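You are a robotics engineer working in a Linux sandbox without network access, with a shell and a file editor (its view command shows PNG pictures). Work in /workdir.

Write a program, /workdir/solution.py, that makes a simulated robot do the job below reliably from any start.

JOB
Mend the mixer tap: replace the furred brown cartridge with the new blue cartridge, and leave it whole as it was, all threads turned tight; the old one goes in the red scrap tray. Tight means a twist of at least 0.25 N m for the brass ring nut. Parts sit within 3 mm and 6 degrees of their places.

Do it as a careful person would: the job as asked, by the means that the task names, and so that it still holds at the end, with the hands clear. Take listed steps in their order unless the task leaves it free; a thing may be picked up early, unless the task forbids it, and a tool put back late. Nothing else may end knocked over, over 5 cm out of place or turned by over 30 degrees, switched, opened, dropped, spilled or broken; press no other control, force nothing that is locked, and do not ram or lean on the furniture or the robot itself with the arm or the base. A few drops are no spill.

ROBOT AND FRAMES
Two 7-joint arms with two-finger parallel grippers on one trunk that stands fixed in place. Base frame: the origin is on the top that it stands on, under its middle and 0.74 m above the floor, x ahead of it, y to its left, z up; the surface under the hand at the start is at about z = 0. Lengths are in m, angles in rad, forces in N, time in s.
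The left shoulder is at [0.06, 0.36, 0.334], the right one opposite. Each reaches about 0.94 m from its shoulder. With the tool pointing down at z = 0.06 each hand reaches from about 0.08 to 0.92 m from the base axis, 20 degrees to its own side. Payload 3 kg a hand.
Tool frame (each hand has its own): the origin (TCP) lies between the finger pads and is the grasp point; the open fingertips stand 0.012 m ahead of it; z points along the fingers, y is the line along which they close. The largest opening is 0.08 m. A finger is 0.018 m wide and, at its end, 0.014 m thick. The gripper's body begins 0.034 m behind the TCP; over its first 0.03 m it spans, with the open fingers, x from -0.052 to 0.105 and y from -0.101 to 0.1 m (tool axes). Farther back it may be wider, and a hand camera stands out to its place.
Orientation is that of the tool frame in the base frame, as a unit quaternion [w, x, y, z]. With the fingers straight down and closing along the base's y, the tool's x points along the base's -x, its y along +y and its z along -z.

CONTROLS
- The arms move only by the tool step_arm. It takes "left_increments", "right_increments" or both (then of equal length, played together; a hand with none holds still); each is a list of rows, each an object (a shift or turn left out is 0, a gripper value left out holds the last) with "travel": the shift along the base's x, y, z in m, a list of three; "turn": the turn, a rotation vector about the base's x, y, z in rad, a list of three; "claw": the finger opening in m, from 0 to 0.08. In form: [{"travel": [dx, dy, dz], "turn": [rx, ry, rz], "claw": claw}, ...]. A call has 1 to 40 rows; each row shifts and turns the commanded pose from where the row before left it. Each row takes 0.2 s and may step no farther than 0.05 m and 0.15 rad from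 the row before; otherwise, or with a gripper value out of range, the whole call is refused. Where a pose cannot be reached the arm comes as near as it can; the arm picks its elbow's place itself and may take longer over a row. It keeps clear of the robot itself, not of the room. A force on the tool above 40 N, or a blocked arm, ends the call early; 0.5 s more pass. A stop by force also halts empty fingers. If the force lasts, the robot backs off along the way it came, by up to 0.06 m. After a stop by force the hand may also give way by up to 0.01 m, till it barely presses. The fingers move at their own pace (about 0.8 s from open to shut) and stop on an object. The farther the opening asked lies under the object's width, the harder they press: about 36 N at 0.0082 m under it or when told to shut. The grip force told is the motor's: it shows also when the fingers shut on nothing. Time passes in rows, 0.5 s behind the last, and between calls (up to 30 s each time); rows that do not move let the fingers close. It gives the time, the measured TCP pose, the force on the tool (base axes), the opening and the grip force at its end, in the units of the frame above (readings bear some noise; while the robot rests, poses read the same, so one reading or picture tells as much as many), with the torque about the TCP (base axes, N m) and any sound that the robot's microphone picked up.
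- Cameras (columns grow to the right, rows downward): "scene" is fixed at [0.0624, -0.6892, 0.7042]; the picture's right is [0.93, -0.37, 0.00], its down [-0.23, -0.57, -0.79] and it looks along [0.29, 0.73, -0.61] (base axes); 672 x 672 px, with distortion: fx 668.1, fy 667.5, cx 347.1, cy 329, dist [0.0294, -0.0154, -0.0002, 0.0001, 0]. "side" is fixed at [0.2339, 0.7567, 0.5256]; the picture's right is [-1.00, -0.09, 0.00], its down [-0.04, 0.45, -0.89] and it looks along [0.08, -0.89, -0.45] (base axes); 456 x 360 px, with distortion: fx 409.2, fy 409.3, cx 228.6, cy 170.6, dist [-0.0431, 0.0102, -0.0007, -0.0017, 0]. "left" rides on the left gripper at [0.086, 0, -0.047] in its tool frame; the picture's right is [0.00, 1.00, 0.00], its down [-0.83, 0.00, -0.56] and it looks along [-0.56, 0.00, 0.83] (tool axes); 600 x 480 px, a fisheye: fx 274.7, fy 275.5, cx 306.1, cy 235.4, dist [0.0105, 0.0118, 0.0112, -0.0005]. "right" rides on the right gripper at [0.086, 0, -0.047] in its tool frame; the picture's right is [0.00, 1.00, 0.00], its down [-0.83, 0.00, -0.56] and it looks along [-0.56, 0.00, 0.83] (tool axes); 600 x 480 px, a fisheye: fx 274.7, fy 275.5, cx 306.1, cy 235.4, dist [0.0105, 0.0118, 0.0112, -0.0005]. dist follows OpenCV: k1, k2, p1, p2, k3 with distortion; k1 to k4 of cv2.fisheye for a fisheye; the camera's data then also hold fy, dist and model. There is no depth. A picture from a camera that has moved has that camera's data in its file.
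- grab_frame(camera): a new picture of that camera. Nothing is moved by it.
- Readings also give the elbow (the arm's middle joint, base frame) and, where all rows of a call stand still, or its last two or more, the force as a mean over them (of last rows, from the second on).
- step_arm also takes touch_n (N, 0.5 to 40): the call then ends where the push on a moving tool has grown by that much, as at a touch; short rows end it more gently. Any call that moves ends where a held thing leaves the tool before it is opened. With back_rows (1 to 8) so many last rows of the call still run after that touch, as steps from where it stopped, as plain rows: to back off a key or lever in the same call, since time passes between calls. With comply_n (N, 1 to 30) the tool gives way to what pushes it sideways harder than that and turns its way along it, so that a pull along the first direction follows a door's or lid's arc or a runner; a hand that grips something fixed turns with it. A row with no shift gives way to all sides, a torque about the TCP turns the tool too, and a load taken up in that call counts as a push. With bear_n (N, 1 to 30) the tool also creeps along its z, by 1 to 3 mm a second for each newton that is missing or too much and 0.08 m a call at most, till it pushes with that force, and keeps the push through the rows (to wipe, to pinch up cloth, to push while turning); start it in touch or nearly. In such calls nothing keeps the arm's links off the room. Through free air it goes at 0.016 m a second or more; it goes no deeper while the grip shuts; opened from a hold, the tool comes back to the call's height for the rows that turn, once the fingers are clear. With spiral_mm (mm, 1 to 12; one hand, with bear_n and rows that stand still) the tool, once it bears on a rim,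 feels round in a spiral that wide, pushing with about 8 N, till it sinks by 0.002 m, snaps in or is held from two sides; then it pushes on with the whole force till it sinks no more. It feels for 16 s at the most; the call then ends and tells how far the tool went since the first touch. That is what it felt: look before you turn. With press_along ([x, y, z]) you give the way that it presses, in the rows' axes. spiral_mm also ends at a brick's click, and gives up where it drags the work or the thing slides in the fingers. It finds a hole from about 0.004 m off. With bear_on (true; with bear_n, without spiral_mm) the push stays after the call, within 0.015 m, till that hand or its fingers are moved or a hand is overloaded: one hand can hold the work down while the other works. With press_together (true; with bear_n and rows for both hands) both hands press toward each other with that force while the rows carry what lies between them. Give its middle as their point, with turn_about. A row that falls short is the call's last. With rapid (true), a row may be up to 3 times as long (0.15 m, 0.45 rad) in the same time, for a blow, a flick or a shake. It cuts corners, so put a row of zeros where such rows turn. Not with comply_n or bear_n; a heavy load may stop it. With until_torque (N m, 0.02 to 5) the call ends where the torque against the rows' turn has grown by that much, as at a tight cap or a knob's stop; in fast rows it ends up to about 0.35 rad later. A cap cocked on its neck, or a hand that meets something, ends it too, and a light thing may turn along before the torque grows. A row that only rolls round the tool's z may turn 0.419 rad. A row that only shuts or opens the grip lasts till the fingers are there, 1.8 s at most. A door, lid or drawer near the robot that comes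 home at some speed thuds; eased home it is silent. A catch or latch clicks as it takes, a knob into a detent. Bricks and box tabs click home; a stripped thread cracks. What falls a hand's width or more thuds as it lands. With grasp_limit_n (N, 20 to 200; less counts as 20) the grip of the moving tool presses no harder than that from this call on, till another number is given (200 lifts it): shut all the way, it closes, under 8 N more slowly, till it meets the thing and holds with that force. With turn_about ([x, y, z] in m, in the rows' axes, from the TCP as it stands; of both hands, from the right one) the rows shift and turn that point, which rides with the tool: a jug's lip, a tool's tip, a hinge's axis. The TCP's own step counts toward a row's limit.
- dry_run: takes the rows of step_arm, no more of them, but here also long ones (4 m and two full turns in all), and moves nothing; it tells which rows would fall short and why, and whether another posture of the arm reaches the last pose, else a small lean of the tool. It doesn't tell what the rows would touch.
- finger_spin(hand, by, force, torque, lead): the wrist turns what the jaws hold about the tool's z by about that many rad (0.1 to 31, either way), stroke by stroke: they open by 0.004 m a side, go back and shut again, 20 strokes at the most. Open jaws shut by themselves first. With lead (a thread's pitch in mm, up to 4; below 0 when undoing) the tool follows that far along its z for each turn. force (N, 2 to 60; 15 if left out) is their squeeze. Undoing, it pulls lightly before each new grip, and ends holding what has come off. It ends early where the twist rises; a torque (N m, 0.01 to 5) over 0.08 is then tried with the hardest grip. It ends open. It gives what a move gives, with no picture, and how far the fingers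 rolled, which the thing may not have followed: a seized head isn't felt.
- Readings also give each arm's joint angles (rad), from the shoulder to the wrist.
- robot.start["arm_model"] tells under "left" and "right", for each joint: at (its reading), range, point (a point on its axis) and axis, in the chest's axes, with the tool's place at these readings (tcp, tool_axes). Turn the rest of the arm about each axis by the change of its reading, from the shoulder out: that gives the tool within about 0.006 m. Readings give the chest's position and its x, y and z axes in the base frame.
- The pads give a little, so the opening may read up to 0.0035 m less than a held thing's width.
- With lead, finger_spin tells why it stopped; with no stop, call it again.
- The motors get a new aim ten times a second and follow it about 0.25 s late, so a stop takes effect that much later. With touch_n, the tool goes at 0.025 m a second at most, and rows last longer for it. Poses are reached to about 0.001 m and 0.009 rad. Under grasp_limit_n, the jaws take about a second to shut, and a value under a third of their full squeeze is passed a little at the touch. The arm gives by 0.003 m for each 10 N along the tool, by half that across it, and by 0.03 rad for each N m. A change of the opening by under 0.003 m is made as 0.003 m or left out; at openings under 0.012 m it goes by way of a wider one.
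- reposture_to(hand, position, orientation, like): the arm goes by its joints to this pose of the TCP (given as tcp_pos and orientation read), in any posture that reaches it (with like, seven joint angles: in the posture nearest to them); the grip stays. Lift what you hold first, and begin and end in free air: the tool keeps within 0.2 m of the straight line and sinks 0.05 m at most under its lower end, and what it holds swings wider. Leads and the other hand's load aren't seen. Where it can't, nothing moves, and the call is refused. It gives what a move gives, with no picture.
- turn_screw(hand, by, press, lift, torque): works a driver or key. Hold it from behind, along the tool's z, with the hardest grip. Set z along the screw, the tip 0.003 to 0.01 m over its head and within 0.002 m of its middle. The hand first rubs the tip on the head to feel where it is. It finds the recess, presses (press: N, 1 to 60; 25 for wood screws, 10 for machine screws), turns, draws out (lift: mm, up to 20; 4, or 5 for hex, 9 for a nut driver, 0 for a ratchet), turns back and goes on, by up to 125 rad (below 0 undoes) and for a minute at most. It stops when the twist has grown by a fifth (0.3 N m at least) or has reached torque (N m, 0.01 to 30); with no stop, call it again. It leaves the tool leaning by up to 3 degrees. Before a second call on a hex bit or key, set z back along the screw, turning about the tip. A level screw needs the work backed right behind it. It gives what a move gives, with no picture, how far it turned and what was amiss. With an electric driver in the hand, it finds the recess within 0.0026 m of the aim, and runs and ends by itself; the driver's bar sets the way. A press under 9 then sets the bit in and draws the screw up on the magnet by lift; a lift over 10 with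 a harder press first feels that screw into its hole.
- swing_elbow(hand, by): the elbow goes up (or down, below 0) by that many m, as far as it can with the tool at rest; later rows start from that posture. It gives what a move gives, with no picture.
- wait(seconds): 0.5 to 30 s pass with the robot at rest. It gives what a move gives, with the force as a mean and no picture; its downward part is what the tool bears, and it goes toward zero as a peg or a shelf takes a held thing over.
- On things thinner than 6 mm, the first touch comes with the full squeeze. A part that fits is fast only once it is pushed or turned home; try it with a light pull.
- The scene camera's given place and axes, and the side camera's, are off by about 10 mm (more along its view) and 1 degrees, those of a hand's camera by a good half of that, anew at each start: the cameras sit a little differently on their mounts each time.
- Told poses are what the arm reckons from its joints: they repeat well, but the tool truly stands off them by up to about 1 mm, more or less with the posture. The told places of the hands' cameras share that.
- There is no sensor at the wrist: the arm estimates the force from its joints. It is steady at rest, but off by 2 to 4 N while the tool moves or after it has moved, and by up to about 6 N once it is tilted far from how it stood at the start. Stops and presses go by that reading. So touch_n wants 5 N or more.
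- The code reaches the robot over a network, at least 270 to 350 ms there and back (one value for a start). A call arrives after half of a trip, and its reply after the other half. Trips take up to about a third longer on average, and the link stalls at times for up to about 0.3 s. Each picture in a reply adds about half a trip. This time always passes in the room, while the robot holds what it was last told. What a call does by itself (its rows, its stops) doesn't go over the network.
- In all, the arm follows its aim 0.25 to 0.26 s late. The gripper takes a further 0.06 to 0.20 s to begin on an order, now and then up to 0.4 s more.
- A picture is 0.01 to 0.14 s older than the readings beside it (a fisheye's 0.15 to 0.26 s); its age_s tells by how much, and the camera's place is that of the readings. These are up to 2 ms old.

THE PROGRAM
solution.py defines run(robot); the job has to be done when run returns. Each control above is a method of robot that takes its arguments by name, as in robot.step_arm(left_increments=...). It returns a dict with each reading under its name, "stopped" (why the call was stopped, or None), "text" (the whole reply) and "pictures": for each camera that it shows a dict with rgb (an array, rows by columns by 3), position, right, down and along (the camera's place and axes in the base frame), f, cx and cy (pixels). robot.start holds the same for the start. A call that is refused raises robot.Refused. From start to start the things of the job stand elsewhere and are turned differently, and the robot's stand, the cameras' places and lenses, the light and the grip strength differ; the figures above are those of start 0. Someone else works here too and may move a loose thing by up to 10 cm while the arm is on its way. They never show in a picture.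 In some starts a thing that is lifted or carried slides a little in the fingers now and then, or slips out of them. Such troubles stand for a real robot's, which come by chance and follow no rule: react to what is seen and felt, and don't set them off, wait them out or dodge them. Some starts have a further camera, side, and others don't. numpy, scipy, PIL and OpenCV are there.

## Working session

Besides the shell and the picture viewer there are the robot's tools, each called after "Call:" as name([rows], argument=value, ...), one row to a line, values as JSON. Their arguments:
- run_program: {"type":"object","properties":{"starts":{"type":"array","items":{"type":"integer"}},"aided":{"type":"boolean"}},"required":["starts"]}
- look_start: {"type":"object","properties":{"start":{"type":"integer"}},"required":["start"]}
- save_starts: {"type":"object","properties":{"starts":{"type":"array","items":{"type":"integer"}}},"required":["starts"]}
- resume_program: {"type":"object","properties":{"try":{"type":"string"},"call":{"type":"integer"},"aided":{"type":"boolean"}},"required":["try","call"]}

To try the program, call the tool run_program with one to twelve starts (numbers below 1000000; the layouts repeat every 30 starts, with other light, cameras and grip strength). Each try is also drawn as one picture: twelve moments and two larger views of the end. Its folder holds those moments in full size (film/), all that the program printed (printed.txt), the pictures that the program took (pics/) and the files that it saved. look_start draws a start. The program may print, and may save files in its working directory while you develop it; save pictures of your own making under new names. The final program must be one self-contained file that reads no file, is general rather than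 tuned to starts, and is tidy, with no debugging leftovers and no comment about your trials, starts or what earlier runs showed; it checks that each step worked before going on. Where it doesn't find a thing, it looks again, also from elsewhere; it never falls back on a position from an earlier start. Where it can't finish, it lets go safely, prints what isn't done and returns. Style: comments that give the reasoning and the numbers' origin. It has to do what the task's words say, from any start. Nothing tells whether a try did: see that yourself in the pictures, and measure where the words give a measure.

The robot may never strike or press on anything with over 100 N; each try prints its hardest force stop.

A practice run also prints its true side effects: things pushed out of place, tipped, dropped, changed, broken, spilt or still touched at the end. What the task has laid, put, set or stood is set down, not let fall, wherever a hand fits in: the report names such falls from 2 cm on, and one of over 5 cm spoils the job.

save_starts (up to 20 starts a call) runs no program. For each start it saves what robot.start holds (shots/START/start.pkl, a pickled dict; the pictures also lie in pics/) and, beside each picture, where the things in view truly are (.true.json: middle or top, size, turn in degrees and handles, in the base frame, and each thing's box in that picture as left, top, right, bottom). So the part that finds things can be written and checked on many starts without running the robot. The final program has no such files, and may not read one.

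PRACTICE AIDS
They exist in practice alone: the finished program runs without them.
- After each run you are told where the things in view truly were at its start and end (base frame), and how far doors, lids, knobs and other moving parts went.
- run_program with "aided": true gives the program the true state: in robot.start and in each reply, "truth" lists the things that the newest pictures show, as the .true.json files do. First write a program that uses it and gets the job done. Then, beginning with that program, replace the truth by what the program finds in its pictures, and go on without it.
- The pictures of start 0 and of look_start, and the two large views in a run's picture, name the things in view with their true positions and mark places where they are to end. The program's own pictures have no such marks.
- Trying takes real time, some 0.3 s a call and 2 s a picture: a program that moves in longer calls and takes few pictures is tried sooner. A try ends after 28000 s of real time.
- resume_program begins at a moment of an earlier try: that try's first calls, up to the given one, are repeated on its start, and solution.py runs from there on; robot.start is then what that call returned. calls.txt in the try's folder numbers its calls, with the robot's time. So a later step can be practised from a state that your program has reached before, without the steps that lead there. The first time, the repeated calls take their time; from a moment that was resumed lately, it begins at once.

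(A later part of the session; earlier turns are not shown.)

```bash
                 for x in ((0, 0.07) if other is LEVER else (0,))]
        if self.tray is not None:
            gaps.append(1.6 * (distance(self.tray) - 0.08))
        score = (3 * np.minimum(np.min(gaps, 0), 0.11) + 2 * np.minimum(self.table.room(spots), 0.13)
                 - 0.1 * distance(self.tap[:3, 3]))
        handy = ((abs(distance(self.arm.shoulder) - 0.5) < 0.18) & (distance(self.idle_arm.shoulder) > 0.3)
                 & (spots[:, 0] > 0.24))
        return spots[handy][score[handy].argmax()]

    def placing(self, part, spot):
        """The tool's pose that stands the held part on the spot, or else lays it on its side."""
        axis, options = self.held[:3, 2], []
        level = np.arctan2(-axis[0], -axis[2])  # the tilt at which the part is upright
        for tilt in TILTS + (level + 2.5 * DEG) % (5 * DEG) - 2.5 * DEG:
            tool = tool_at((0, 0, 0), 0, tilt)
            pose = tool @ self.held
            lowest = carry(pose, part.points)[:, 2].min()
            fall = max(lowest + 2 * MM - carry(tool, np.vstack([HAND, finger_points(part.opening)]))[:, 2].min(), 0)
            tool = shifted(tool, (fall - lowest) * UP - pose[:3, 3] * (1, 1, 0))
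            lean = np.arccos(np.clip(pose[2, 2], -1, 1))
            rights_itself = lean < (35 if part.width > 0.6 * part.points[:, 2].max() else 20) * DEG
            awkward = 3 * (lean if rights_itself else 1 + abs(lean - np.pi / 2)) + 100 * fall
            for yaw in np.arange(0, 360, 15) * DEG:
                there = upright(*spot, yaw) @ tool
                if self.arm.reaches(there):
                    off_the_wood = part is LEVER and max(0.025 - self.table.free(carry(there @ self.held, part.points)).min(), 0)
                    options.append((awkward + 5 * self.crowding(there, part.opening) + 100 * off_the_wood
                                    + 0.2 * abs(yaw - np.pi), there))
        tool = self.first_possible(tool for _, tool in sorted(options, key=lambda option: option[0]))
        if tool is None:
            raise Trouble(f'there is no way to set the {part.name} down')
        log('placing', next(round(c, 2) for c, t in options if t is tool), 'lean', round(np.arccos(min((tool @ self.held)[2, 2], 1)) / DEG))
        return tool

    def set_down(self, part, spot):
        """Lowers the held part by feel till it bears on the spot, lets go and backs off."""
        tool = self.placing(part, spot)
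        pose = tool @ self.held
        self.travel(shifted(tool, 0.035 * UP))
        self.see_held(part, self.arm.look())
        tool = pose @ inverse(self.held)
        self.arm.move(shifted(tool, 0.025 * UP))
        if not self.arm.feel(-0.04 * UP, push=7) or self.arm.place[2] > tool[2, 3] + 0.012:
            self.table.mark_taken(spot)
            raise Trouble(f'the {part.name} did not come down on the bare top')
        self.release(part)
        if part is DOME:
            self.shake_off(part)
        if part is LEVER and pose[2, 2] > 0.98:  # it tips onto the end of its arm
            self.lying[part] = upright(*self.lying[part][:2, 3], spot[2], heading(pose[:3, 0])) @ LEVER.rests[0]
        self.arm.move(self.arm.aim @ frame(-STANDOFF * UP))
        self.see_part(part, self.arm.look(), drag=15)

    def shake_off(self, part):
        """The thin dome can cling to a pad as the fingers open. A short lift shows it, a push frees it."""
        down, pose = self.arm.aim, self.lying[part]
        for _ in range(4):
            self.arm.move(shifted(down, 0.012 * UP))
            view = self.arm.look()
            shifts = spread((view.tool[:3, 0], -2, 2, 1), (view.tool[:3, 1], -14, 14, 1))
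            left, lifted = (scan(view, part.shape, shifted(pose, rise * UP), shifts).max() for rise in (0, 0.012))
            log('shake', round(left, 2), round(lifted, 2))
            if left > lifted:
                return
            self.arm.move(down)
            self.arm.press(10)
            self.arm.play([{'claw': 0.0}, {}])
            self.arm.open(part.opening)

    def park(self, part):
        self.set_down(part, self.parking(part))

    # ---- taking the tap apart ----

    def hover_over_tap(self, plan, opening=None):
        """Goes to the pose that plan gives for the tap as it stands. Returns the view from there."""
        for _ in range(4):
            self.travel(plan(), opening)
            view = self.arm.look()
            if self.see_tap(view):
                return view
        raise Trouble('the tap does not stay in place')

    def pull_off(self, part):
        """Grips a part that is pushed onto or into the tap and draws it straight up."""
        spins = (0, 180) if part is LEVER else sorted(range(-180, 180, 30), key=lambda spin: abs(spin + 60))
        grasp = self.first_possible(self.seat(part) @ tool_at(part.grip * UP, spin * DEG, usual_tilt(part)) for spin in spins)
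        if grasp is None:
            raise Trouble(f'the {part.name} is out of reach')
        grasp = inverse(self.tap) @ grasp
        self.hover_over_tap(lambda: self.tap @ grasp @ frame(-STANDOFF * UP), part.opening)
        self.lower_round(part, self.tap @ grasp, self.seat(part))
        self.draw_up(part)

    def draw_up(self, part):
        """Lifts the held part clear of the tap's mouth, by no more force than a push fit takes."""
        rise = part.mouth + 0.005 - (self.arm.pose @ self.held)[2, 3]
        if rise > 0 and self.arm.feel(rise * UP, push=25):
            self.release(part)
            raise Trouble(f'the {part.name} does not come off')

    def nut_grip(self, roll, rise=0.0):
        place = self.tap[:3, 3] + (NUT.seat + NUT.grip + 0.001 + rise) * UP  # 1 mm more keeps the palm off the stem
        return tool_at(place, self.arm.middle_yaw(place) + roll)

    def regrip_nut(self, roll, rise=0.0):
        """Lets go, rolls the wrist back and centres the open fingers on the nut."""
        self.release(NUT, NUT.width + 0.012)
        self.arm.spin(roll - self.arm.roll(self.arm.aim))
        self.arm.settle(self.nut_grip(roll, rise))

    def grip_nut(self):
        self.arm.grip(NUT.width)
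        self.held = frame(NUT.grip * UP) @ FINGERS_DOWN
        del self.lying[NUT]

    def stroke(self, way, **options):
        """One stroke on the gripped nut: way 1 undoes, -1 does up. Returns the turns made."""
        before = self.arm.roll(self.arm.pose)
        self.arm.play([{'travel': [0, 0, way * PITCH * STROKE / (2 * np.pi)]}])  # the thread's rise, given in advance
        self.arm.spin(way * STROKE / 2 - self.arm.roll(self.arm.aim), **options)
        return abs(self.arm.roll(self.arm.pose) - before) / (2 * np.pi)

    def unscrew(self, at_least=3.5):
        """Undoes the nut; after so many turns, a light pull after each stroke tells whether it is free."""
        self.hover_over_tap(lambda: shifted(self.nut_grip(-STROKE / 2), STANDOFF * UP), NUT.opening)
        self.lower_round(NUT, self.nut_grip(-STROKE / 2), self.seat(NUT))
        turns = 0.0
        for _ in range(12):
            turns += self.stroke(1)
            if turns > at_least and not self.arm.feel(0.01 * UP, push=7, pace=1.5 * MM):
                return self.draw_up(NUT)
            self.regrip_nut(-STROKE / 2, min(turns + 0.6, 3.3) * PITCH - 0.001)
            self.grip_nut()
        self.release(NUT)
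        raise Trouble('the ring nut does not come off')

    def scrap(self, part):
        self.see_tray()
        out = (self.tray - self.arm.shoulder) * (1, 1, 0)
        distance = np.linalg.norm(out)
        self.set_down(part, self.tray + out / distance * np.clip(0.235 - distance, 0, 0.03) + 0.004 * UP)
        self.check_scrap()

    def check_scrap(self):
        """The tray's floor is 0.12 m square, so within 4.5 cm of its middle the cartridge is inside."""
        view = self.see_tray()
        if not self.see_part(OLD, view) or apart(carry(self.lying[OLD], OLD.middle), self.tray) > 0.045:
            raise Trouble('the old cartridge is not in the red tray')

    # ---- putting it together ----

    def offer(self, part, height):
        """The tool's pose with the held part's foot at this height on the tap's axis."""
        pose = shifted(self.seat(part), (height - part.seat) * UP)
        tool = pose @ inverse(self.held)
        if part.key is None:  # any way round will do
            yaw = self.arm.middle_yaw(self.tap[:3, 3]) - 60 * DEG
            tool = pose @ upright(0, 0, 0, yaw - lean_and_yaw(tool)[1]) @ inverse(self.held)
        return tool

    def has_entered(self, part):
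        return (self.arm.pose @ self.held)[2, 3] < (part.seat + part.mouth) / 2

    def insert(self, part):
        """Lowers the held part onto its seat by feel. It is measured in the fingers just before."""
        for attempt in range(3):
            self.see_held(part, self.hover_over_tap(lambda: self.offer(part, 0.195)))
            if skew(part, self.held) > 40 * DEG:
                break
            self.arm.settle(self.offer(part, part.mouth + 0.006))
            view = self.arm.look()
            if not self.see_tap(view):
                continue
            self.see_held(part, view)
            self.arm.settle(self.offer(part, part.mouth + 0.003))
            self.arm.sounds = ''
            self.arm.feel(-(part.mouth - part.seat + 0.009) * UP, pace=2.5 * MM)
            log('foot', part.name, (self.arm.pose @ self.held)[2, 3] - part.seat)
            if attempt and not self.has_entered(part):
                self.coax(part)
            if self.has_entered(part):
                return
            self.draw_up(part)
        self.park(part)
        raise Trouble(f'the {part.name} does not go in')

    def coax(self, part):
        """Feels round for the mouth, or turns to and fro for the key, under a light push."""
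        if (self.arm.pose @ self.held)[2, 3] > part.mouth - 0.004:
            self.arm.press(8, spiral_mm=3)
        if part.key is not None and not self.has_entered(part):
            step = 2.5 * DEG
            self.arm.press(6, [{'turn': [0, 0, way * step]} for way in [1] * 5 + [-1] * 10 + [1] * 5])
        self.arm.feel(-0.02 * UP, pace=2.5 * MM)
        log('coaxed', part.name, (self.arm.pose @ self.held)[2, 3] - part.seat)

    def nut_is_tight(self):
        """Turns the nut on in small steps and reads the twist at rest, against that of the empty hand."""
        def twists(count):
            readings = []
            for _ in range(count):
                self.arm.spin(-0.05)
                readings.append(self.arm.twist)
            return np.array(readings)

        self.regrip_nut(0.5)
        idle = twists(5)
        self.grip_nut()
        loaded = twists(12)
        log('twist', idle, loaded)
        return np.sort(loaded)[-2] - np.median(idle) > 0.3  # the job asks for 0.25 N m

    def screw_down(self):
        turns = 0.0
        for _ in range(14):
            self.regrip_nut(STROKE / 2, max(3.3 - turns, 0) * PITCH / 2)
            self.grip_nut()
            made = self.stroke(-1, until_torque=0.45)
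            turns += made
            log('turns', turns)
            if (turns > 2.8 or made < 0.15) and self.nut_is_tight():
                return
        self.release(NUT)
        raise Trouble('the ring nut does not get tight')

    def snap_home(self, part):
        """Presses a push fit home with the fingertips: a grip would loosen it again as it opens."""
        tips = part.seat + part.points[:, 2].max() + 0.012
        above = tool_at(self.tap[:3, 3] + (tips + 0.012) * UP, lean_and_yaw(self.arm.aim)[1])
        self.arm.settle(above)
        self.arm.open(0.026 if part is DOME else 0.0)  # on the dome, the fingers straddle the stem
        for force in (25, 32):
            self.arm.feel(-0.018 * UP, pace=2.5 * MM)
            self.arm.press(force)
            log('pressed', part.name, self.arm.place[2] - tips, self.arm.sounds)
            self.arm.move(above)
            if self.arm.sounds.rfind('snap') > self.arm.sounds.rfind('pop'):
                return
        raise Trouble(f'the {part.name} does not snap home')

    def fit(self, part):
        self.insert(part)
        if part is NUT:
            self.screw_down()
        else:
            self.arm.press(10)
        self.release(part)
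        self.arm.move(self.arm.aim @ frame(-0.035 * UP))
        if part in (DOME, LEVER):
            self.snap_home(part)
        self.check_seat(part)
        del self.lying[part]

    def check_seat(self, part):
        view = self.hover_over_tap(lambda: shifted(self.arm.aim, (part.seat + part.grip + STANDOFF - self.arm.aim[2, 3]) * UP), 0.08)
        rises = spread((UP, -4, 30, 0.5))
        scores = scan(view, part.shape, self.seat(part), rises, self.screens())
        log('seat', part.name, rises[scores.argmax(), 2], round(scores.max(), 2), pose=shifted(self.seat(part), rises[scores.argmax()]), part=part)
        if rises[scores.argmax(), 2] > 3 * MM or scores.max() < SEEN / 2:
            raise Trouble(f'the {part.name} does not sit in its place')

    # ---- the whole job ----

    def back_off(self, part):
        """After trouble: notes where a lost part was last, and gets the hand clear of things."""
        if self.arm.holding is not None:
            if self.on_tap(self.arm.pose @ self.held):
                self.draw_up(part)
            return
        if self.held is not None:
            self.lying[part], self.held = self.arm.pose @ self.held, None
        self.arm.open(max(part.opening, self.arm.opening))
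        if self.arm.place[2] < CRUISE:
            self.arm.feel(-0.04 * self.arm.aim[:3, 2], push=20)

    def bring(self, part, deliver, in_doubt=False):
        """Takes the part from wherever it is and delivers it; after any trouble, begins with a new look."""
        for attempt in range(6):
            try:
                if attempt:
                    self.back_off(part)
                if part in self.lying:
                    self.fetch(part, in_doubt or attempt > 0)
                elif self.held is None:
                    self.unscrew() if part is NUT else self.pull_off(part)
                return deliver(part)
            except Trouble as trouble:
                print(f'{part.name}: {trouble}')
                log('TROUBLE', trouble)
        raise Lost(f'the {part.name} could not be brought to its place')

    def mend(self):
        self.survey()
        for part in (LEVER, DOME, NUT):
            self.bring(part, self.park)
        self.bring(OLD, self.scrap)
        for part in (NEW, NUT, DOME, LEVER):
            self.bring(part, self.fit)
        try:
            self.check_scrap()
        except Trouble:
            self.bring(OLD, self.scrap, in_doubt=True)


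EOF
python - <<'EOF'
s=open('/workdir/dev/src/p6_arm.py').read()
s=s.replace('''class Dropped(Trouble):
    """The held part has left the fingers."""
''','''class Lost(Exception):
    """Trying again has not helped, so the job can't be finished."""
''').replace("raise Dropped(","raise Trouble(")
open('/workdir/dev/src/p6_arm.py','w').write(s)
EOF
cat > devhook.py <<'EOF'
# ---- development hooks (never part of the final file) ----
import pickle as _pk, sys as _sys, time as _time
TRUTH = {}
_count = [0]
TN = {LEVER: 'chrome lever', DOME: 'chrome dome', NUT: 'brass ring nut', OLD: 'furred brown cartridge', NEW: 'blue cartridge'}
def _truth(rep):
    for t in rep.get('truth') or []: TRUTH[t['name']] = t
_last = [None]
def _look(self):
    rep = self.robot.grab_frame(camera=self.side); _truth(rep); _last[0] = {t['name']: t for t in rep.get('truth') or []}
    picture = rep['pictures'][self.side]
    f = _sys._getframe(1); names = []; part = ''
    while f.f_code.co_name not in ('mend', 'run', 'bring'):
        names.append(f.f_code.co_name); part = part or getattr(f.f_locals.get('part'), 'name', ''); f = f.f_back
    names = [n for n in names[::-1] if n not in ('look_from', '<listcomp>', '<lambda>')]
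    name = '%03d_%s_%s' % (_count[0], '-'.join(names[-2:]), part.replace(' ', '')); _count[0] += 1
    d = {k: v for k, v in self.reply.items() if k not in ('pictures', 'arm_model')}
    d.update(pic=picture, truth=rep.get('truth'), hand=self.side, mount=self.mount.copy())
    _pk.dump(d, open(name + '.pkl', 'wb'))
    with open('log.txt', 'a') as f: print('@', name, file=f)
    v = View(picture, self.place, self.opening, self.mount); v.name = name
    return v
Arm.look = _look
_note = Arm.note
def _note2(self, reply):
    _note(self, reply); _truth(reply)
    extra = [x for x in reply['text'].split('\n') if not x.startswith(('clock', 'left_', 'right_', 'chest', 'left joints allow', 'right joints allow'))]
    lean, yaw = lean_and_yaw(self.pose)
    with open('log.txt', 'a') as f:
        f.write('[%.1f] %s p=%s yaw=%.1f lean=%s F=%s Tz=%.2f w=%.4f g=%.0f j7=%.2f %s\n' % (reply['clock'], self.side[0], self.place.round(4), yaw / DEG, (lean[:2] / DEG).round(1), self.force, self.twist, self.opening, reply[self.side + '_grip_force'], reply[self.side + '_joint angles'][6], ' | '.join(extra)[:220]))
Arm.note = _note2
def log(*a, pose=None, part=None):
    if pose is not None:
        a += ('at', carry(pose, part.middle).round(3), 'tilt %.0f' % (np.arccos(np.clip(pose[2, 2], -1, 1)) / DEG))
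        t = (_last[0] or {}).get(TN[part])
        if t is not None:
            mid = part.middle if part not in (OLD, NEW) else np.array([0.0017, 0, 0.035])
            dy = wrap(heading(pose[:3, 0]) - t['yaw'] * DEG + (np.pi / 2 if part in (OLD, NEW) else 0)) / DEG
            a += ('ERR', ((carry(pose, mid) - t['centre']) * 1000).round(1), 'dyaw %.1f' % dy if part.key is not None else '', 'truetilt', t['tilt'])
    with open('log.txt', 'a') as f: print('#', *a, file=f)
np.set_printoptions(suppress=True, linewidth=200, precision=4)
EOF
cat > d5.py <<'EOF'
def run(robot):
    job = Job(robot)
    try:
        job.mend(); print('finished', round(_time.process_time()))
    except (Trouble, Lost) as e:
        import traceback
        print('GAVE UP', e, [f.name for f in traceback.extract_tb(e.__traceback__)], job.arm.place)
EOF
./build.sh d5.py; wc -l ../solution.py
```

```text
1569 ../solution.py
```

Call:
run_program(starts=[0,3,5,16], aided=true)

```text
start 0: the program ran to its end; ended at 576 s after 369 calls; force stops 0; side effects: none; picture: runs/021_start0/film.png
truly, at the start (base frame, m): spare mixer tap middle [0.251, -0.028, 0.069], turned -116.0 degrees; blue cartridge middle [0.246, 0.225, 0.039], turned -90.0 degrees; chrome dome middle [0.275, 0.021, 0.143], turned -116.0 degrees; chrome lever middle [0.258, -0.013, 0.18], turned -116.0 degrees; tap scrap top [0.246, -0.278, 0.004], turned -70.0 degrees; mixer tap leaflet middle [0.512, 0.168, 0.133], turned -84.0 degrees
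truly, at the end (base frame, m): spare mixer tap middle [0.251, -0.028, 0.069], turned -116.0 degrees; blue cartridge middle [0.274, 0.022, 0.147], turned -116.0 degrees; chrome dome middle [0.275, 0.021, 0.143], turned -80.0 degrees; chrome lever middle [0.259, -0.013, 0.18], turned -116.0 degrees; furred brown cartridge middle [0.275, -0.268, 0.039], turned 31.0 degrees; tap scrap top [0.247, -0.278, 0.004], turned -70.0 degrees; red scrap tray middle [0.247, -0.278, 0.013], turned -70.0 degrees; folded teal t-shirt middle [0.083, 0.771, 0.03], turned -89.0 degrees; folded teal t-shirt middle [0.089, 0.776, 0.01], turned -91.0 degrees
finished 32

start 3: the program crashed; ended at 582 s after 354 calls; force stops 0; side effects: tap lever is still touched; picture: runs/021_start3/film.png
truly, at the start (base frame, m): spare mixer tap middle [0.32, -0.04, 0.069], turned -102.0 degrees; blue cartridge middle [0.346, 0.225, 0.039], turned -90.0 degrees; chrome dome middle [0.331, 0.013, 0.143], turned -102.0 degrees; chrome lever middle [0.323, -0.024, 0.18], turned -102.0 degrees; tap scrap top [0.358, -0.288, 0.004], turned -125.0 degrees; mixer tap leaflet middle [0.589, 0.159, 0.133], turned -100.0 degrees; red scrap tray middle [0.358, -0.288, 0.013], turned -125.0 degrees; white spares tray middle [0.348, 0.225, 0.007], turned -90.0 degrees
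truly, at the end (base frame, m): spare mixer tap middle [0.32, -0.04, 0.069], turned -102.0 degrees; blue cartridge middle [0.33, 0.014, 0.147], turned -102.0 degrees; chrome dome middle [0.331, 0.013, 0.143], turned -75.0 degrees; chrome lever middle [0.324, -0.024, 0.18], turned -101.0 degrees; tap scrap top [0.358, -0.288, 0.004], turned -125.0 degrees; white spares tray middle [0.348, 0.225, 0.007], turned -90.0 degrees; mixer tap leaflet middle [0.589, 0.159, 0.133], turned -100.0 degrees; red scrap tray middle [0.358, -0.288, 0.013], turned -125.0 degrees; folded teal t-shirt middle [0.183, 0.771, 0.03], turned -89.0 degrees; folded teal t-shirt middle [0.189, 0.776, 0.01], turned -91.0 degrees
Traceback (most recent call last):
  File "solution.py", line 1566, in run
    job.mend(); print('finished', round(_time.process_time()))
    ~~~~~~~~^^
  File "solution.py", line 1515, in mend
    self.bring(part, self.fit)
    ~~~~~~~~~~^^^^^^^^^^^^^^^^
  File "solution.py", line 1503, in bring
    return deliver(part)
  File "solution.py", line 1467, in fit
    self.snap_home(part)
    ~~~~~~~~~~~~~~^^^^^^
  File "solution.py", line 1451, in snap_home
    self.arm.press(force)
    ~~~~~~~~~~~~~~^^^^^^^
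  File "solution.py", line 840, in press
    self.play(list(rows), bear_n=force, press_along=[0, 0, -1], **options)
    ~~~~~~~~~^^^^^^^^^^^^^^^^^^^^^^^^^^^^^^^^^^^^^^^^^^^^^^^^^^^^^^^^^^^^^
  File "solution.py", line 766, in play
    self.note(self.robot.step_arm(**{self.side + '_increments': batch}, **options))
              ~~~~~~~~~~~~~~~~~~~^^^^^^^^^^^^^^^^^^^^^^^^^^^^^^^^^^^^^^^^^^^^^^^^^
Refused: 32 is not a number from 1 to 30

start 5: the program ran to its end; ended at 339 s after 199 calls; force stops 0; side effects: tap new is still touched; picture: runs/021_start5/film.png
truly, at the start (base frame, m): spare mixer tap middle [0.279, 0.046, 0.069], turned -107.0 degrees; blue cartridge middle [0.246, 0.275, 0.039], turned -90.0 degrees; chrome dome middle [0.295, 0.098, 0.143], turned -107.0 degrees; chrome lever middle [0.284, 0.062, 0.18], turned -107.0 degrees; tap scrap top [0.317, -0.225, 0.004], turned -116.0 degrees; mixer tap leaflet middle [0.517, 0.247, 0.133], turned -93.0 degrees; red scrap tray middle [0.317, -0.225, 0.013], turned -116.0 degrees
truly, at the end (base frame, m): spare mixer tap middle [0.279, 0.046, 0.069], turned -107.0 degrees; blue cartridge middle [0.247, 0.274, 0.236], turned -94.0 degrees; brass ring nut middle [0.47, -0.19, 0.014], turned -108.0 degrees; chrome dome middle [0.521, -0.089, 0.023], turned -120.0 degrees; chrome lever middle [0.369, -0.089, 0.008], turned -180.0 degrees; furred brown cartridge middle [0.321, -0.224, 0.039], turned 31.0 degrees; tap scrap top [0.317, -0.225, 0.004], turned -116.0 degrees; white spares tray middle [0.248, 0.275, 0.007], turned -90.0 degrees; mixer tap leaflet middle [0.517, 0.247, 0.133], turned -93.0 degrees; folded teal t-shirt middle [0.083, 0.821, 0.03], turned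 -89.0 degrees; folded teal t-shirt middle [0.089, 0.826, 0.01], turned -91.0 degrees; wooden linen tray middle [0.408, 0.865, 0.015], turned -90.0 degrees
new cartridge: a pose was out of reach
new cartridge: a pose was out of reach
new cartridge: a pose was out of reach
new cartridge: a pose was out of reach
new cartridge: a pose was out of reach
new cartridge: a pose was out of reach
GAVE UP the new cartridge could not be brought to its place ['run', 'mend', 'bring'] [0.2476 0.2743 0.2429]

start 16: the program ran to its end; ended at 677 s after 408 calls; force stops 1, the hardest at 40 N; side effects: none; picture: runs/021_start16/film.png
truly, at the start (base frame, m): spare mixer tap middle [0.25, 0.093, 0.069], turned -79.0 degrees; blue cartridge middle [0.346, 0.325, 0.039], turned -90.0 degrees; chrome dome middle [0.239, 0.146, 0.143], turned -79.0 degrees; chrome lever middle [0.247, 0.109, 0.18], turned -79.0 degrees; tap scrap top [0.363, -0.2, 0.004], turned -112.0 degrees; mixer tap leaflet middle [0.608, 0.273, 0.133], turned -85.0 degrees; white spares tray middle [0.348, 0.325, 0.007], turned -90.0 degrees; red scrap tray middle [0.363, -0.2, 0.013], turned -112.0 degrees
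truly, at the end (base frame, m): spare mixer tap middle [0.25, 0.093, 0.069], turned -79.0 degrees; blue cartridge middle [0.238, 0.147, 0.147], turned -79.0 degrees; chrome dome middle [0.239, 0.146, 0.143], turned -63.0 degrees; chrome lever middle [0.246, 0.109, 0.18], turned -79.0 degrees; furred brown cartridge middle [0.362, -0.2, 0.039], turned -89.0 degrees; tap scrap top [0.363, -0.2, 0.004], turned -112.0 degrees; red scrap tray middle [0.363, -0.2, 0.013], turned -112.0 degrees; folded teal t-shirt middle [0.183, 0.871, 0.03], turned -89.0 degrees; folded teal t-shirt middle [0.189, 0.877, 0.01], turned -91.0 degrees
ring nut: the ring nut is no longer where it was
ring nut: the part slipped out of the fingers
finished 46
```

```bash
cd /workdir/runs; grep '^#' 021_start0/log.txt | cut -c1-170; echo; grep '^#' 021_start3/log.txt | tail -12 | cut -c1-200
```

```text
# tap [0.2747 0.0215] -116.12597707856405 0.3165854174161998 [-0.1748 -0.2643  2.8461 11.9397  1.1707 -3.8283]
# candidates new cartridge [(np.float64(0.45), array([0.25 , 0.225, 0.036])), (np.float64(0.14), array([0.247, 0.212, 0.016]))]
# candidates new cartridge [(np.float64(0.47), array([0.247, 0.225, 0.04 ])), (np.float64(0.09), array([0.247, 0.223, 0.021]))]
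# examine new cartridge 3 0.47 at [0.247 0.225 0.04 ] tilt 0 ERR [ 0.4 -0.1  0. ] dyaw -2.5 truetilt 0
# lug 0.29 at [0.247 0.225 0.04 ] tilt 0 ERR [ 0.4 -0.   0.1] dyaw -4.0 truetilt 0
# placing 0.26 lean 0
# held lever 0.36 at [ 0.35  -0.196  0.048] tilt 1 ERR [-0.5  0.2  0. ] dyaw 0.4 truetilt 1
# see lever 0.41 at [ 0.351 -0.198  0.007] tilt 10 ERR [ 0.9  0.6 -1. ] dyaw 0.5 truetilt 11
# placing 0.0 lean 0
# held dome 0.24 at [ 0.468 -0.179  0.06 ] tilt 1 ERR [-1.2  0.   0.8]  truetilt 0
# shake 0.28 0.1
# see dome 0.41 at [ 0.47  -0.18   0.023] tilt 1 ERR [-0.6  0.5  0.4]  truetilt 0
# placing 0.0 lean 0
# held ring nut 0.45 at [ 0.439 -0.289  0.049] tilt 1 ERR [0.4 0.8 1.1]  truetilt 0
# see ring nut 0.52 at [ 0.439 -0.289  0.015] tilt 1 ERR [ 0.3 -0.2  0.9]  truetilt 0
# placing 0.05 lean 1
# held old cartridge 0.42 at [ 0.274 -0.267  0.074] tilt 1 ERR [-1.  1.  2.] dyaw -1.9 truetilt 1
# see old cartridge 0.44 at [ 0.275 -0.267  0.042] tilt 0 ERR [-0.3  0.7  2.9] dyaw -0.7 truetilt 0
# see old cartridge 0.39 at [ 0.275 -0.267  0.043] tilt 1 ERR [0.  0.8 3.5] dyaw -6.8 truetilt 0
# see new cartridge 0.45 at [0.247 0.226 0.039] tilt 0 ERR [ 0.6  1.4 -0.4] dyaw -0.8 truetilt 0
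# grasp 0.79 skew 15
# see new cartridge 0.49 at [0.246 0.226 0.042] tilt 0 ERR [0.3 1.1 2.1] dyaw -0.9 truetilt 0
# held new cartridge 0.49 at [0.273 0.023 0.23 ] tilt 0 ERR [-0.5  1.   1.8] dyaw -0.6 truetilt 0
# held new cartridge 0.48 at [0.274 0.023 0.179] tilt 0 ERR [-0.6  1.9  1.8] dyaw -0.9 truetilt 0
# foot new cartridge 0.002188784605553537
# seat new cartridge 0.0015 0.34 at [0.274 0.022 0.149] tilt 0 ERR [-0.6  0.1  1.5] dyaw -1.1 truetilt 0
# see ring nut 0.5 at [ 0.439 -0.29   0.015] tilt 1 ERR [-0.4 -0.7  0.8]  truetilt 0
# grasp 0.04 skew 1
# see ring nut 0.52 at [ 0.439 -0.289  0.014] tilt 1 ERR [-0.  -0.   0.2]  truetilt 0
# held ring nut 0.42 at [0.275 0.022 0.209] tilt 0 ERR [ 0.   0.8 -0. ]  truetilt 1
# held ring nut 0.4 at [0.275 0.022 0.172] tilt 0 ERR [0.2 0.7 0.9]  truetilt 0
# foot ring nut 0.0053532844320655915
# turns 0.5994837653468624
# turns 1.2005323696446144
# turns 1.8009410175359517
# turns 2.4021759238089286
# turns 3.002624363557221
# twist [-0.01  0.05  0.03  0.05  0.11] [0.21 0.21 0.11 0.17 0.3  0.38 0.71 0.76 0.77 0.5  0.5  0.42]
# seat ring nut 0.0 0.4 at [0.275 0.022 0.142] tilt 0 ERR [-0.4  1.  -0. ]  truetilt 0
# see dome 0.45 at [ 0.472 -0.179  0.024] tilt 2 ERR [0.8 0.9 0.8]  truetilt 0
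# grasp 0.1 skew 2
# see dome 0.39 at [ 0.47  -0.179  0.024] tilt 0 ERR [-0.6  0.7  1. ]  truetilt 0
# held dome 0.28 at [0.273 0.023 0.219] tilt 2 ERR [-1.8 -0.3  1.8]  truetilt 0
# held dome 0.28 at [0.274 0.021 0.186] tilt 0 ERR [-1.6 -0.5  1.8]  truetilt 1
# foot dome 0.0031699698875949645
# pressed dome 0.0007000000000000062 heard: snap
# seat dome 0.0005 0.24 at [0.275 0.022 0.143] tilt 0 ERR [-0.2  0.7  0.5]  truetilt 0
# see lever 0.5 at [ 0.352 -0.198  0.005] tilt 10 ERR [ 1.8  0.6 -2.6] dyaw 0.8 truetilt 11
# grasp 0.02 skew 0
# see lever 0.43 at [ 0.35  -0.199  0.007] tilt 10 ERR [ 0.2  0.5 -0.9] dyaw 0.2 truetilt 11
# held lever 0.32 at [ 0.258 -0.013  0.208] tilt 1 ERR [-0.4  1.5  0.3] dyaw -0.3 truetilt 0
# held lever 0.35 at [ 0.258 -0.013  0.2  ] tilt 0 ERR [0.1 0.1 0.6] dyaw -0.2 truetilt 1
# foot lever 0.001866291451807528
# pressed lever 0.0012999999999999956 heard: snapheard: pop
# seat lever 0.001 0.3 at [ 0.258 -0.012  0.181] tilt 0 ERR [-0.8  0.5  1. ] dyaw -0.1 truetilt 0
# see old cartridge 0.4 at [ 0.275 -0.267  0.044] tilt 2 ERR [-0.2  0.9  4.2] dyaw -5.1 truetilt 0

# held dome 0.28 at [0.332 0.012 0.218] tilt 0 ERR [-1.4 -1.  -0.5]  truetilt 1
# held dome 0.3 at [0.332 0.013 0.185] tilt 0 ERR [-1.5 -1.4 -0.7]  truetilt 1
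# foot dome 0.0008452216039839672
# pressed dome 0.0005000000000000004 heard: snap
# seat dome -0.002 0.27 at [0.331 0.013 0.141] tilt 0 ERR [ 0.1 -0.3 -2. ]  truetilt 0
# see lever 0.4 at [ 0.421 -0.171  0.006] tilt 10 ERR [ 0.  -1.  -1.9] dyaw 0.4 truetilt 11
# grasp 0.28 skew 5
# see lever 0.46 at [ 0.421 -0.171  0.007] tilt 10 ERR [-0.  -0.7 -0.7] dyaw 0.5 truetilt 11
# held lever 0.35 at [ 0.324 -0.025  0.208] tilt 0 ERR [ 0.7 -0.8 -0.2] dyaw -0.1 truetilt 1
# held lever 0.35 at [ 0.324 -0.025  0.2  ] tilt 0 ERR [ 0.1 -0.8  0.2] dyaw 0.3 truetilt 1
# foot lever 0.0007546204487839936
# pressed lever 0.0013999999999999846 heard: snapheard: pop
```

```bash
cd /workdir/runs; grep -n '^#' 021_start16/log.txt | sed -n '25,70p' | cut -c1-230; grep -n -i -B6 -A3 'force\b.*stop\|stopped.*force' 021_start16/log.txt | head -40 | cut -c1-220; tail -22 021_start5/log.txt | cut -c1-260
```

```text
192:# foot new cartridge 0.0006012027524577995
200:# seat new cartridge 0.0005 0.44 at [0.238 0.146 0.148] tilt 0 ERR [-0.5  0.3  0.5] dyaw 0.4 truetilt 0
204:# see ring nut 0.51 at [ 0.49  -0.109  0.014] tilt 1 ERR [-1.   1.6  0.1]  truetilt 0
205:# grasp 0.04 skew 1
209:# see ring nut 0.06 at [ 0.5   -0.101  0.014] tilt 1 ERR [-0.2 70.7 -0.1]  truetilt 0
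210:# TROUBLE the ring nut is no longer where it was
216:# candidates ring nut [(np.float64(0.47), array([ 0.499, -0.17 ,  0.015])), (np.float64(0.36), array([0.339, 0.031, 0.058])), (np.float64(0.35), array([ 0.498, -0.17 ,  0.02 ]))]
229:# candidates ring nut [(np.float64(0.5), array([ 0.5  , -0.171,  0.014])), (np.float64(0.12), array([ 0.496, -0.161,  0.024])), (np.float64(0.36), array([ 0.5  , -0.171,  0.013]))]
230:# examine ring nut 4 0.5 at [ 0.5   -0.171  0.014] tilt 0 ERR [-0.4  1.  -0.3]  truetilt 0
231:# grasp 0.02 skew 0
235:# see ring nut 0.5 at [ 0.5   -0.171  0.013] tilt 0 ERR [ 0.1  0.6 -0.8]  truetilt 0
242:# TROUBLE the part slipped out of the fingers
248:# candidates ring nut [(np.float64(0.52), array([ 0.5  , -0.142,  0.014])), (np.float64(0.33), array([ 0.408, -0.174,  0.025])), (np.float64(0.39), array([ 0.5  , -0.142,  0.015]))]
261:# candidates ring nut [(np.float64(0.5), array([ 0.5  , -0.142,  0.013])), (np.float64(0.14), array([ 0.497, -0.132,  0.023])), (np.float64(0.37), array([ 0.5  , -0.142,  0.013]))]
262:# examine ring nut 4 0.5 at [ 0.5   -0.142  0.013] tilt 0 ERR [-0.7  0.2 -0.5]  truetilt 0
263:# grasp 0.01 skew 0
267:# see ring nut 0.51 at [ 0.501 -0.142  0.013] tilt 0 ERR [-0.4 -0.2 -0.6]  truetilt 0
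276:# held ring nut 0.43 at [0.239 0.147 0.208] tilt 0 ERR [-0.7  0.7 -0.7]  truetilt 1
280:# held ring nut 0.42 at [0.239 0.146 0.172] tilt 0 ERR [-0.4 -0.  -0.7]  truetilt 0
284:# foot ring nut 0.003992405564001794
292:# turns 0.6005412611196492
299:# turns 1.2009502185647536
306:# turns 1.8006079382212812
313:# turns 2.4010573939739763
321:# turns 3.0009166432339582
343:# twist [-0.02 -0.02 -0.05 -0.09 -0.04] [-0.11  0.16  0.18  0.11  0.1   0.56  0.69  0.75  0.8   0.49  0.44  0.39]
349:# seat ring nut -0.0005 0.39 at [0.238 0.147 0.141] tilt 0 ERR [-0.6  0.6 -0.5]  truetilt 0
353:# see dome 0.42 at [ 0.44  -0.009  0.023] tilt 1 ERR [-0.1  0.8  0. ]  truetilt 0
354:# grasp 0.08 skew 1
358:# see dome 0.4 at [ 0.44  -0.01   0.023] tilt 1 ERR [-0.1  0.4 -0.4]  truetilt 0
367:# held dome 0.31 at [0.238 0.146 0.218] tilt 0 ERR [-0.8 -0.1 -0.6]  truetilt 1
370:# held dome 0.32 at [0.238 0.147 0.185] tilt 0 ERR [-0.7 -0.1 -0.8]  truetilt 1
374:# foot dome 0.0008157317360578259
386:# pressed dome 0.00040000000000001146 heard: snap
391:# seat dome -0.001 0.3 at [0.239 0.147 0.142] tilt 0 ERR [-0.3  0.6 -1. ]  truetilt 0
395:# see lever 0.48 at [0.381 0.161 0.002] tilt 10 ERR [ 0.7  0.9 -6.4] dyaw 0.4 truetilt 11
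396:# grasp 0.26 skew 5
400:# see lever 0.36 at [0.381 0.165 0.002] tilt 10 ERR [ 1.5  5.5 -5.7] dyaw -0.1 truetilt 11
407:# held lever 0.33 at [0.247 0.106 0.212] tilt 1 ERR [-0.5  1.8 -1.4] dyaw 0.9 truetilt 2
411:# held lever 0.32 at [0.246 0.107 0.201] tilt 1 ERR [0.3 0.5 0.3] dyaw 0.0 truetilt 1
415:# foot lever 0.0006602874840089812
427:# pressed lever 0.0009999999999999731 heard: snap
432:# seat lever 0.0 0.32 at [0.246 0.109 0.18 ] tilt 0 ERR [-0.3  0.5 -0. ] dyaw 0.4 truetilt 0
436:# see old cartridge 0.39 at [ 0.362 -0.199  0.042] tilt 1 ERR [-0.3  0.8  2.1] dyaw -0.9 truetilt 0
52-# placing 0.26 lean 0
53-[99.7] r p=[0.2387 0.1463 0.2501] yaw=-78.7 lean=[-0.   0.2] F=[-0.7  0.8 -1. ] Tz=0.05 w=0.0317 g=28 j7=-0.46 
54-[103.5] r p=[0.3908 0.2003 0.0509] yaw=-104.8 lean=[-0.  -0.2] F=[-1.1  0.2 -0.9] Tz=0.03 w=0.0317 g=28 j7=0.07 
55-@ 013_park-set_down_lever
56-# held lever 0.36 at [0.382 0.164 0.046] tilt 1 ERR [ 0.6  1.3 -0.8] dyaw 0.3 truetilt 0
57-[105.3] r p=[0.3887 0.1993 0.0413] yaw=-104.8 lean=[0.8 0.1] F=[-1.1  0.3 -0.5] Tz=-0.08 w=0.0317 g=28 j7=0.07 
58:[107.9] r p=[0.3893 0.1996 0.016 ] yaw=-104.8 lean=[0.8 0.1] F=[0.  0.4 0.8] Tz=0.19 w=0.0317 g=28 j7=0.09 stopped in row 9 (right hand): the force on the tool changed by as much as was asked; the commanded pose now l
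59:[109.3] r p=[0.3895 0.1994 0.0159] yaw=-104.8 lean=[0.8 0.1] F=[-0.3 -0.4  0.1] Tz=0.20 w=0.0317 g=28 j7=0.09 stopped in row 3 (right hand): the force on the tool changed by as much as was asked; the commanded pose no
60-[110.7] r p=[0.3895 0.1994 0.0159] yaw=-104.8 lean=[0.8 0.1] F=[-0.3 -0.2 -0.5] Tz=0.19 w=0.0536 g=0 j7=0.09 
61-[111.9] r p=[0.3897 0.1982 0.0657] yaw=-104.8 lean=[ 0.9 -0. ] F=[ 0.3 -1.1 -1.1] Tz=0.05 w=0.0536 g=0 j7=0.06 
62-@ 014_park-set_down_lever
--
71-# placing 0.0 lean 0
72-[128.4] r p=[0.2381 0.1458 0.2499] yaw=-138.9 lean=[-0.  0.] F=[-2.6  0.1 -1. ] Tz=0.04 w=0.0562 g=28 j7=0.57 
73-[133.2] r p=[ 0.4398 -0.0192  0.0658] yaw=180.0 lean=[ 0.1 -0.1] F=[-0.9  0.2 -0.5] Tz=0.06 w=0.0562 g=28 j7=1.00 
74-@ 016_park-set_down_dome
75-# held dome 0.31 at [ 0.44  -0.019  0.056] tilt 1 ERR [-0.4  0.8 -1. ]  truetilt 0
76-[134.8] r p=[ 0.4405 -0.0201  0.0571] yaw=179.9 lean=[-0.8 -0.6] F=[-0.2 -0.6  0. ] Tz=0.10 w=0.0562 g=28 j7=1.03 
77:[137.5] r p=[ 0.4405 -0.0196  0.032 ] yaw=179.9 lean=[-0.8 -0.6] F=[-0.5  0.4  0.9] Tz=0.14 w=0.0562 g=28 j7=1.06 stopped in row 9 (right hand): the force on the tool changed by as much as was asked; the commanded pos
78:[138.8] r p=[ 0.4407 -0.0195  0.032 ] yaw=180.0 lean=[-0.8 -0.6] F=[-0.1  0.6  1. ] Tz=0.08 w=0.0562 g=28 j7=1.06 stopped in row 2 (right hand): the force on the tool changed by as much as was asked; the commanded pos
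79-[140.5] r p=[ 0.4401 -0.0198  0.0321] yaw=179.9 lean=[-0.7 -0.6] F=[-0.3  0.7  1. ] Tz=0.03 w=0.0782 g=0 j7=1.06 
80-[141.6] r p=[ 0.4398 -0.0201  0.0437] yaw=179.9 lean=[-0.7 -0.6] F=[-0.6  0.8 -0.3] Tz=0.08 w=0.0782 g=0 j7=1.05 
81-@ 017_set_down-shake_off_dome
--
129-# placing 0.0 lean 0
130-[229.6] r p=[0.2386 0.1459 0.2504] yaw=43.4 lean=[ 0.3 -0. ] F=[-0.1  1.1 -1.4] Tz=-0.09 w=0.0496 g=28 j7=-2.17 
131-[237.6] r p=[ 0.4898 -0.1084  0.0579] yaw=-179.7 lean=[ 0.2 -0.2] F=[-1.   0.5 -0.5] Tz=0.03 w=0.0496 g=28 j7=-0.04 
132-@ 020_park-set_down_ringnut
133-# held ring nut 0.46 at [ 0.49  -0.108  0.046] tilt 0 ERR [0.1 0.5 0.4]  truetilt 0
134-[239.3] r p=[ 0.4902 -0.11    0.0512] yaw=179.8 lean=[-0.1  0.2] F=[-0.2  0.9  0.3] Tz=0.10 w=0.0496 g=28 j7=-0.03 
135:[242.0] r p=[ 0.4909 -0.1099  0.0259] yaw=179.8 lean=[-0.1  0.2] F=[-1.5 -0.2 -0.5] Tz=0.07 w=0.0496 g=27 j7=-0.08 stopped in row 9 (right hand): the force on the tool changed by as much as was asked; the commanded p
136:[243.2] r p=[ 0.4909 -0.1099  0.0259] yaw=179.8 lean=[-0.1  0.2] F=[-1.8 -0.2 -0.4] Tz=0.00 w=0.0496 g=28 j7=-0.08 stopped in row 2 (right hand): the force on the tool changed by as much as was asked; the commanded p
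137-[244.8] r p=[ 0.4909 -0.11    0.0259] yaw=179.8 lean=[-0.1  0.2] F=[-1.7 -0.3  0. ] Tz=0.00 w=0.0715 g=0 j7=-0.08 
138-[246.2] r p=[ 0.4904 -0.1106  0.0758] yaw=179.7 lean=[-0.1  0.2] F=[-0.9  0.1 -1.5] Tz=0.00 w=0.0715 g=0 j7=0.01 
139-@ 021_park-set_down_ringnut
--
151-# placing 0.05 lean 1
152-[268.8] r p=[ 0.3622 -0.2005  0.3199] yaw=179.7 lean=[0. 0.] F=[ 0.1  1.2 -2.3] Tz=0.10 w=0.0339 g=28 j7=1.04 
153-[271.8] r p=[ 0.3645 -0.1994  0.0804] yaw=-179.8 lean=[-0. 23.] F=[-0.2  0.2 -2.2] Tz=-0.13 w=0.0339 g=29 j7=0.82 
154-@ 024_scrap-set_down_oldcartridge
[318.2] r p=[0.247  0.2767 0.2495] yaw=-150.0 lean=[-0.1  0.1] F=[-0.5  1.   0.4] Tz=0.10 w=0.0798 g=0 j7=0.97 
[320.4] r p=[0.2479 0.2754 0.0949] yaw=-158.1 lean=[-0.1  0.1] F=[0.8 1.4 0.1] Tz=0.15 w=0.0558 g=0 j7=1.23 
@ 027_fetch-pick_up_newcartridge
# see new cartridge 0.47 at [0.246 0.275 0.039] tilt 0 ERR [ 0.  -0.3 -0.7] dyaw -0.9 truetilt 0
[322.1] r p=[0.2483 0.2745 0.081 ] yaw=-159.7 lean=[-0.1 -0. ] F=[-0.2  1.2 -0.4] Tz=0.06 w=0.0558 g=0 j7=1.26 
[323.2] r p=[0.248  0.2746 0.0801] yaw=-160.1 lean=[-0.  0.] F=[-0.1  2.2 -0.1] Tz=0.09 w=0.0558 g=0 j7=1.27 
[324.4] r p=[0.248  0.2746 0.0802] yaw=-160.1 lean=[-0.1 -0. ] F=[-0.2  2.1 -0.1] Tz=0.09 w=0.0558 g=0 j7=1.27 
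[325.5] r p=[0.2468 0.2748 0.0803] yaw=-160.7 lean=[ 0.4 -0.2] F=[-0.4  2.1  0.3] Tz=0.07 w=0.0558 g=0 j7=1.28 
[328.3] r p=[0.2478 0.2747 0.0454] yaw=-160.7 lean=[ 0.4 -0.2] F=[-1.7  2.3  0.2] Tz=0.16 w=0.0558 g=0 j7=1.30 
[330.0] r p=[0.2478 0.2746 0.0452] yaw=-160.7 lean=[ 0.4 -0.2] F=[-1.5  2.1  0.2] Tz=0.16 w=0.0338 g=36 j7=1.30 
[332.8] r p=[0.2476 0.2741 0.2422] yaw=-160.7 lean=[ 0.2 -0.1] F=[-0.8  0.5 -2.9] Tz=-0.05 w=0.0338 g=36 j7=1.18 right hand out of reach, approached as far as the arm can: row 9 (row 9: the arm would meet the other arm; short by 0.007 m and 0.0 rad)
# TROUBLE a pose was out of reach
[333.9] r p=[0.2476 0.2743 0.243 ] yaw=-160.7 lean=[ 0.2 -0.1] F=[-0.8  0.3 -2.6] Tz=-0.04 w=0.0338 g=36 j7=1.18 right hand out of reach, approached as far as the arm can: row 1 (row 1: the arm would meet the other arm; short by 0.007 m and 0.0 rad)
# TROUBLE a pose was out of reach
[335.0] r p=[0.2476 0.2743 0.2429] yaw=-160.7 lean=[ 0.2 -0.1] F=[-0.7  0.3 -2.5] Tz=-0.04 w=0.0338 g=36 j7=1.18 right hand out of reach, approached as far as the arm can: row 1 (row 1: the arm would meet the other arm; short by 0.007 m and 0.0 rad)
# TROUBLE a pose was out of reach
[336.1] r p=[0.2476 0.2743 0.2429] yaw=-160.7 lean=[ 0.2 -0.1] F=[-0.9  0.2 -2.6] Tz=-0.05 w=0.0338 g=36 j7=1.18 right hand out of reach, approached as far as the arm can: row 1 (row 1: the arm would meet the other arm; short by 0.007 m and 0.0 rad)
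# TROUBLE a pose was out of reach
[337.2] r p=[0.2476 0.2743 0.2429] yaw=-160.7 lean=[ 0.2 -0.1] F=[-0.8  0.4 -2.6] Tz=-0.04 w=0.0338 g=36 j7=1.18 right hand out of reach, approached as far as the arm can: row 1 (row 1: the arm would meet the other arm; short by 0.007 m and 0.0 rad)
# TROUBLE a pose was out of reach
[338.4] r p=[0.2476 0.2743 0.2429] yaw=-160.7 lean=[ 0.2 -0.1] F=[-1.1  0.5 -2.7] Tz=-0.04 w=0.0338 g=36 j7=1.18 right hand out of reach, approached as far as the arm can: row 1 (row 1: the arm would meet the other arm; short by 0.007 m and 0.0 rad)
# TROUBLE a pose was out of reach
```

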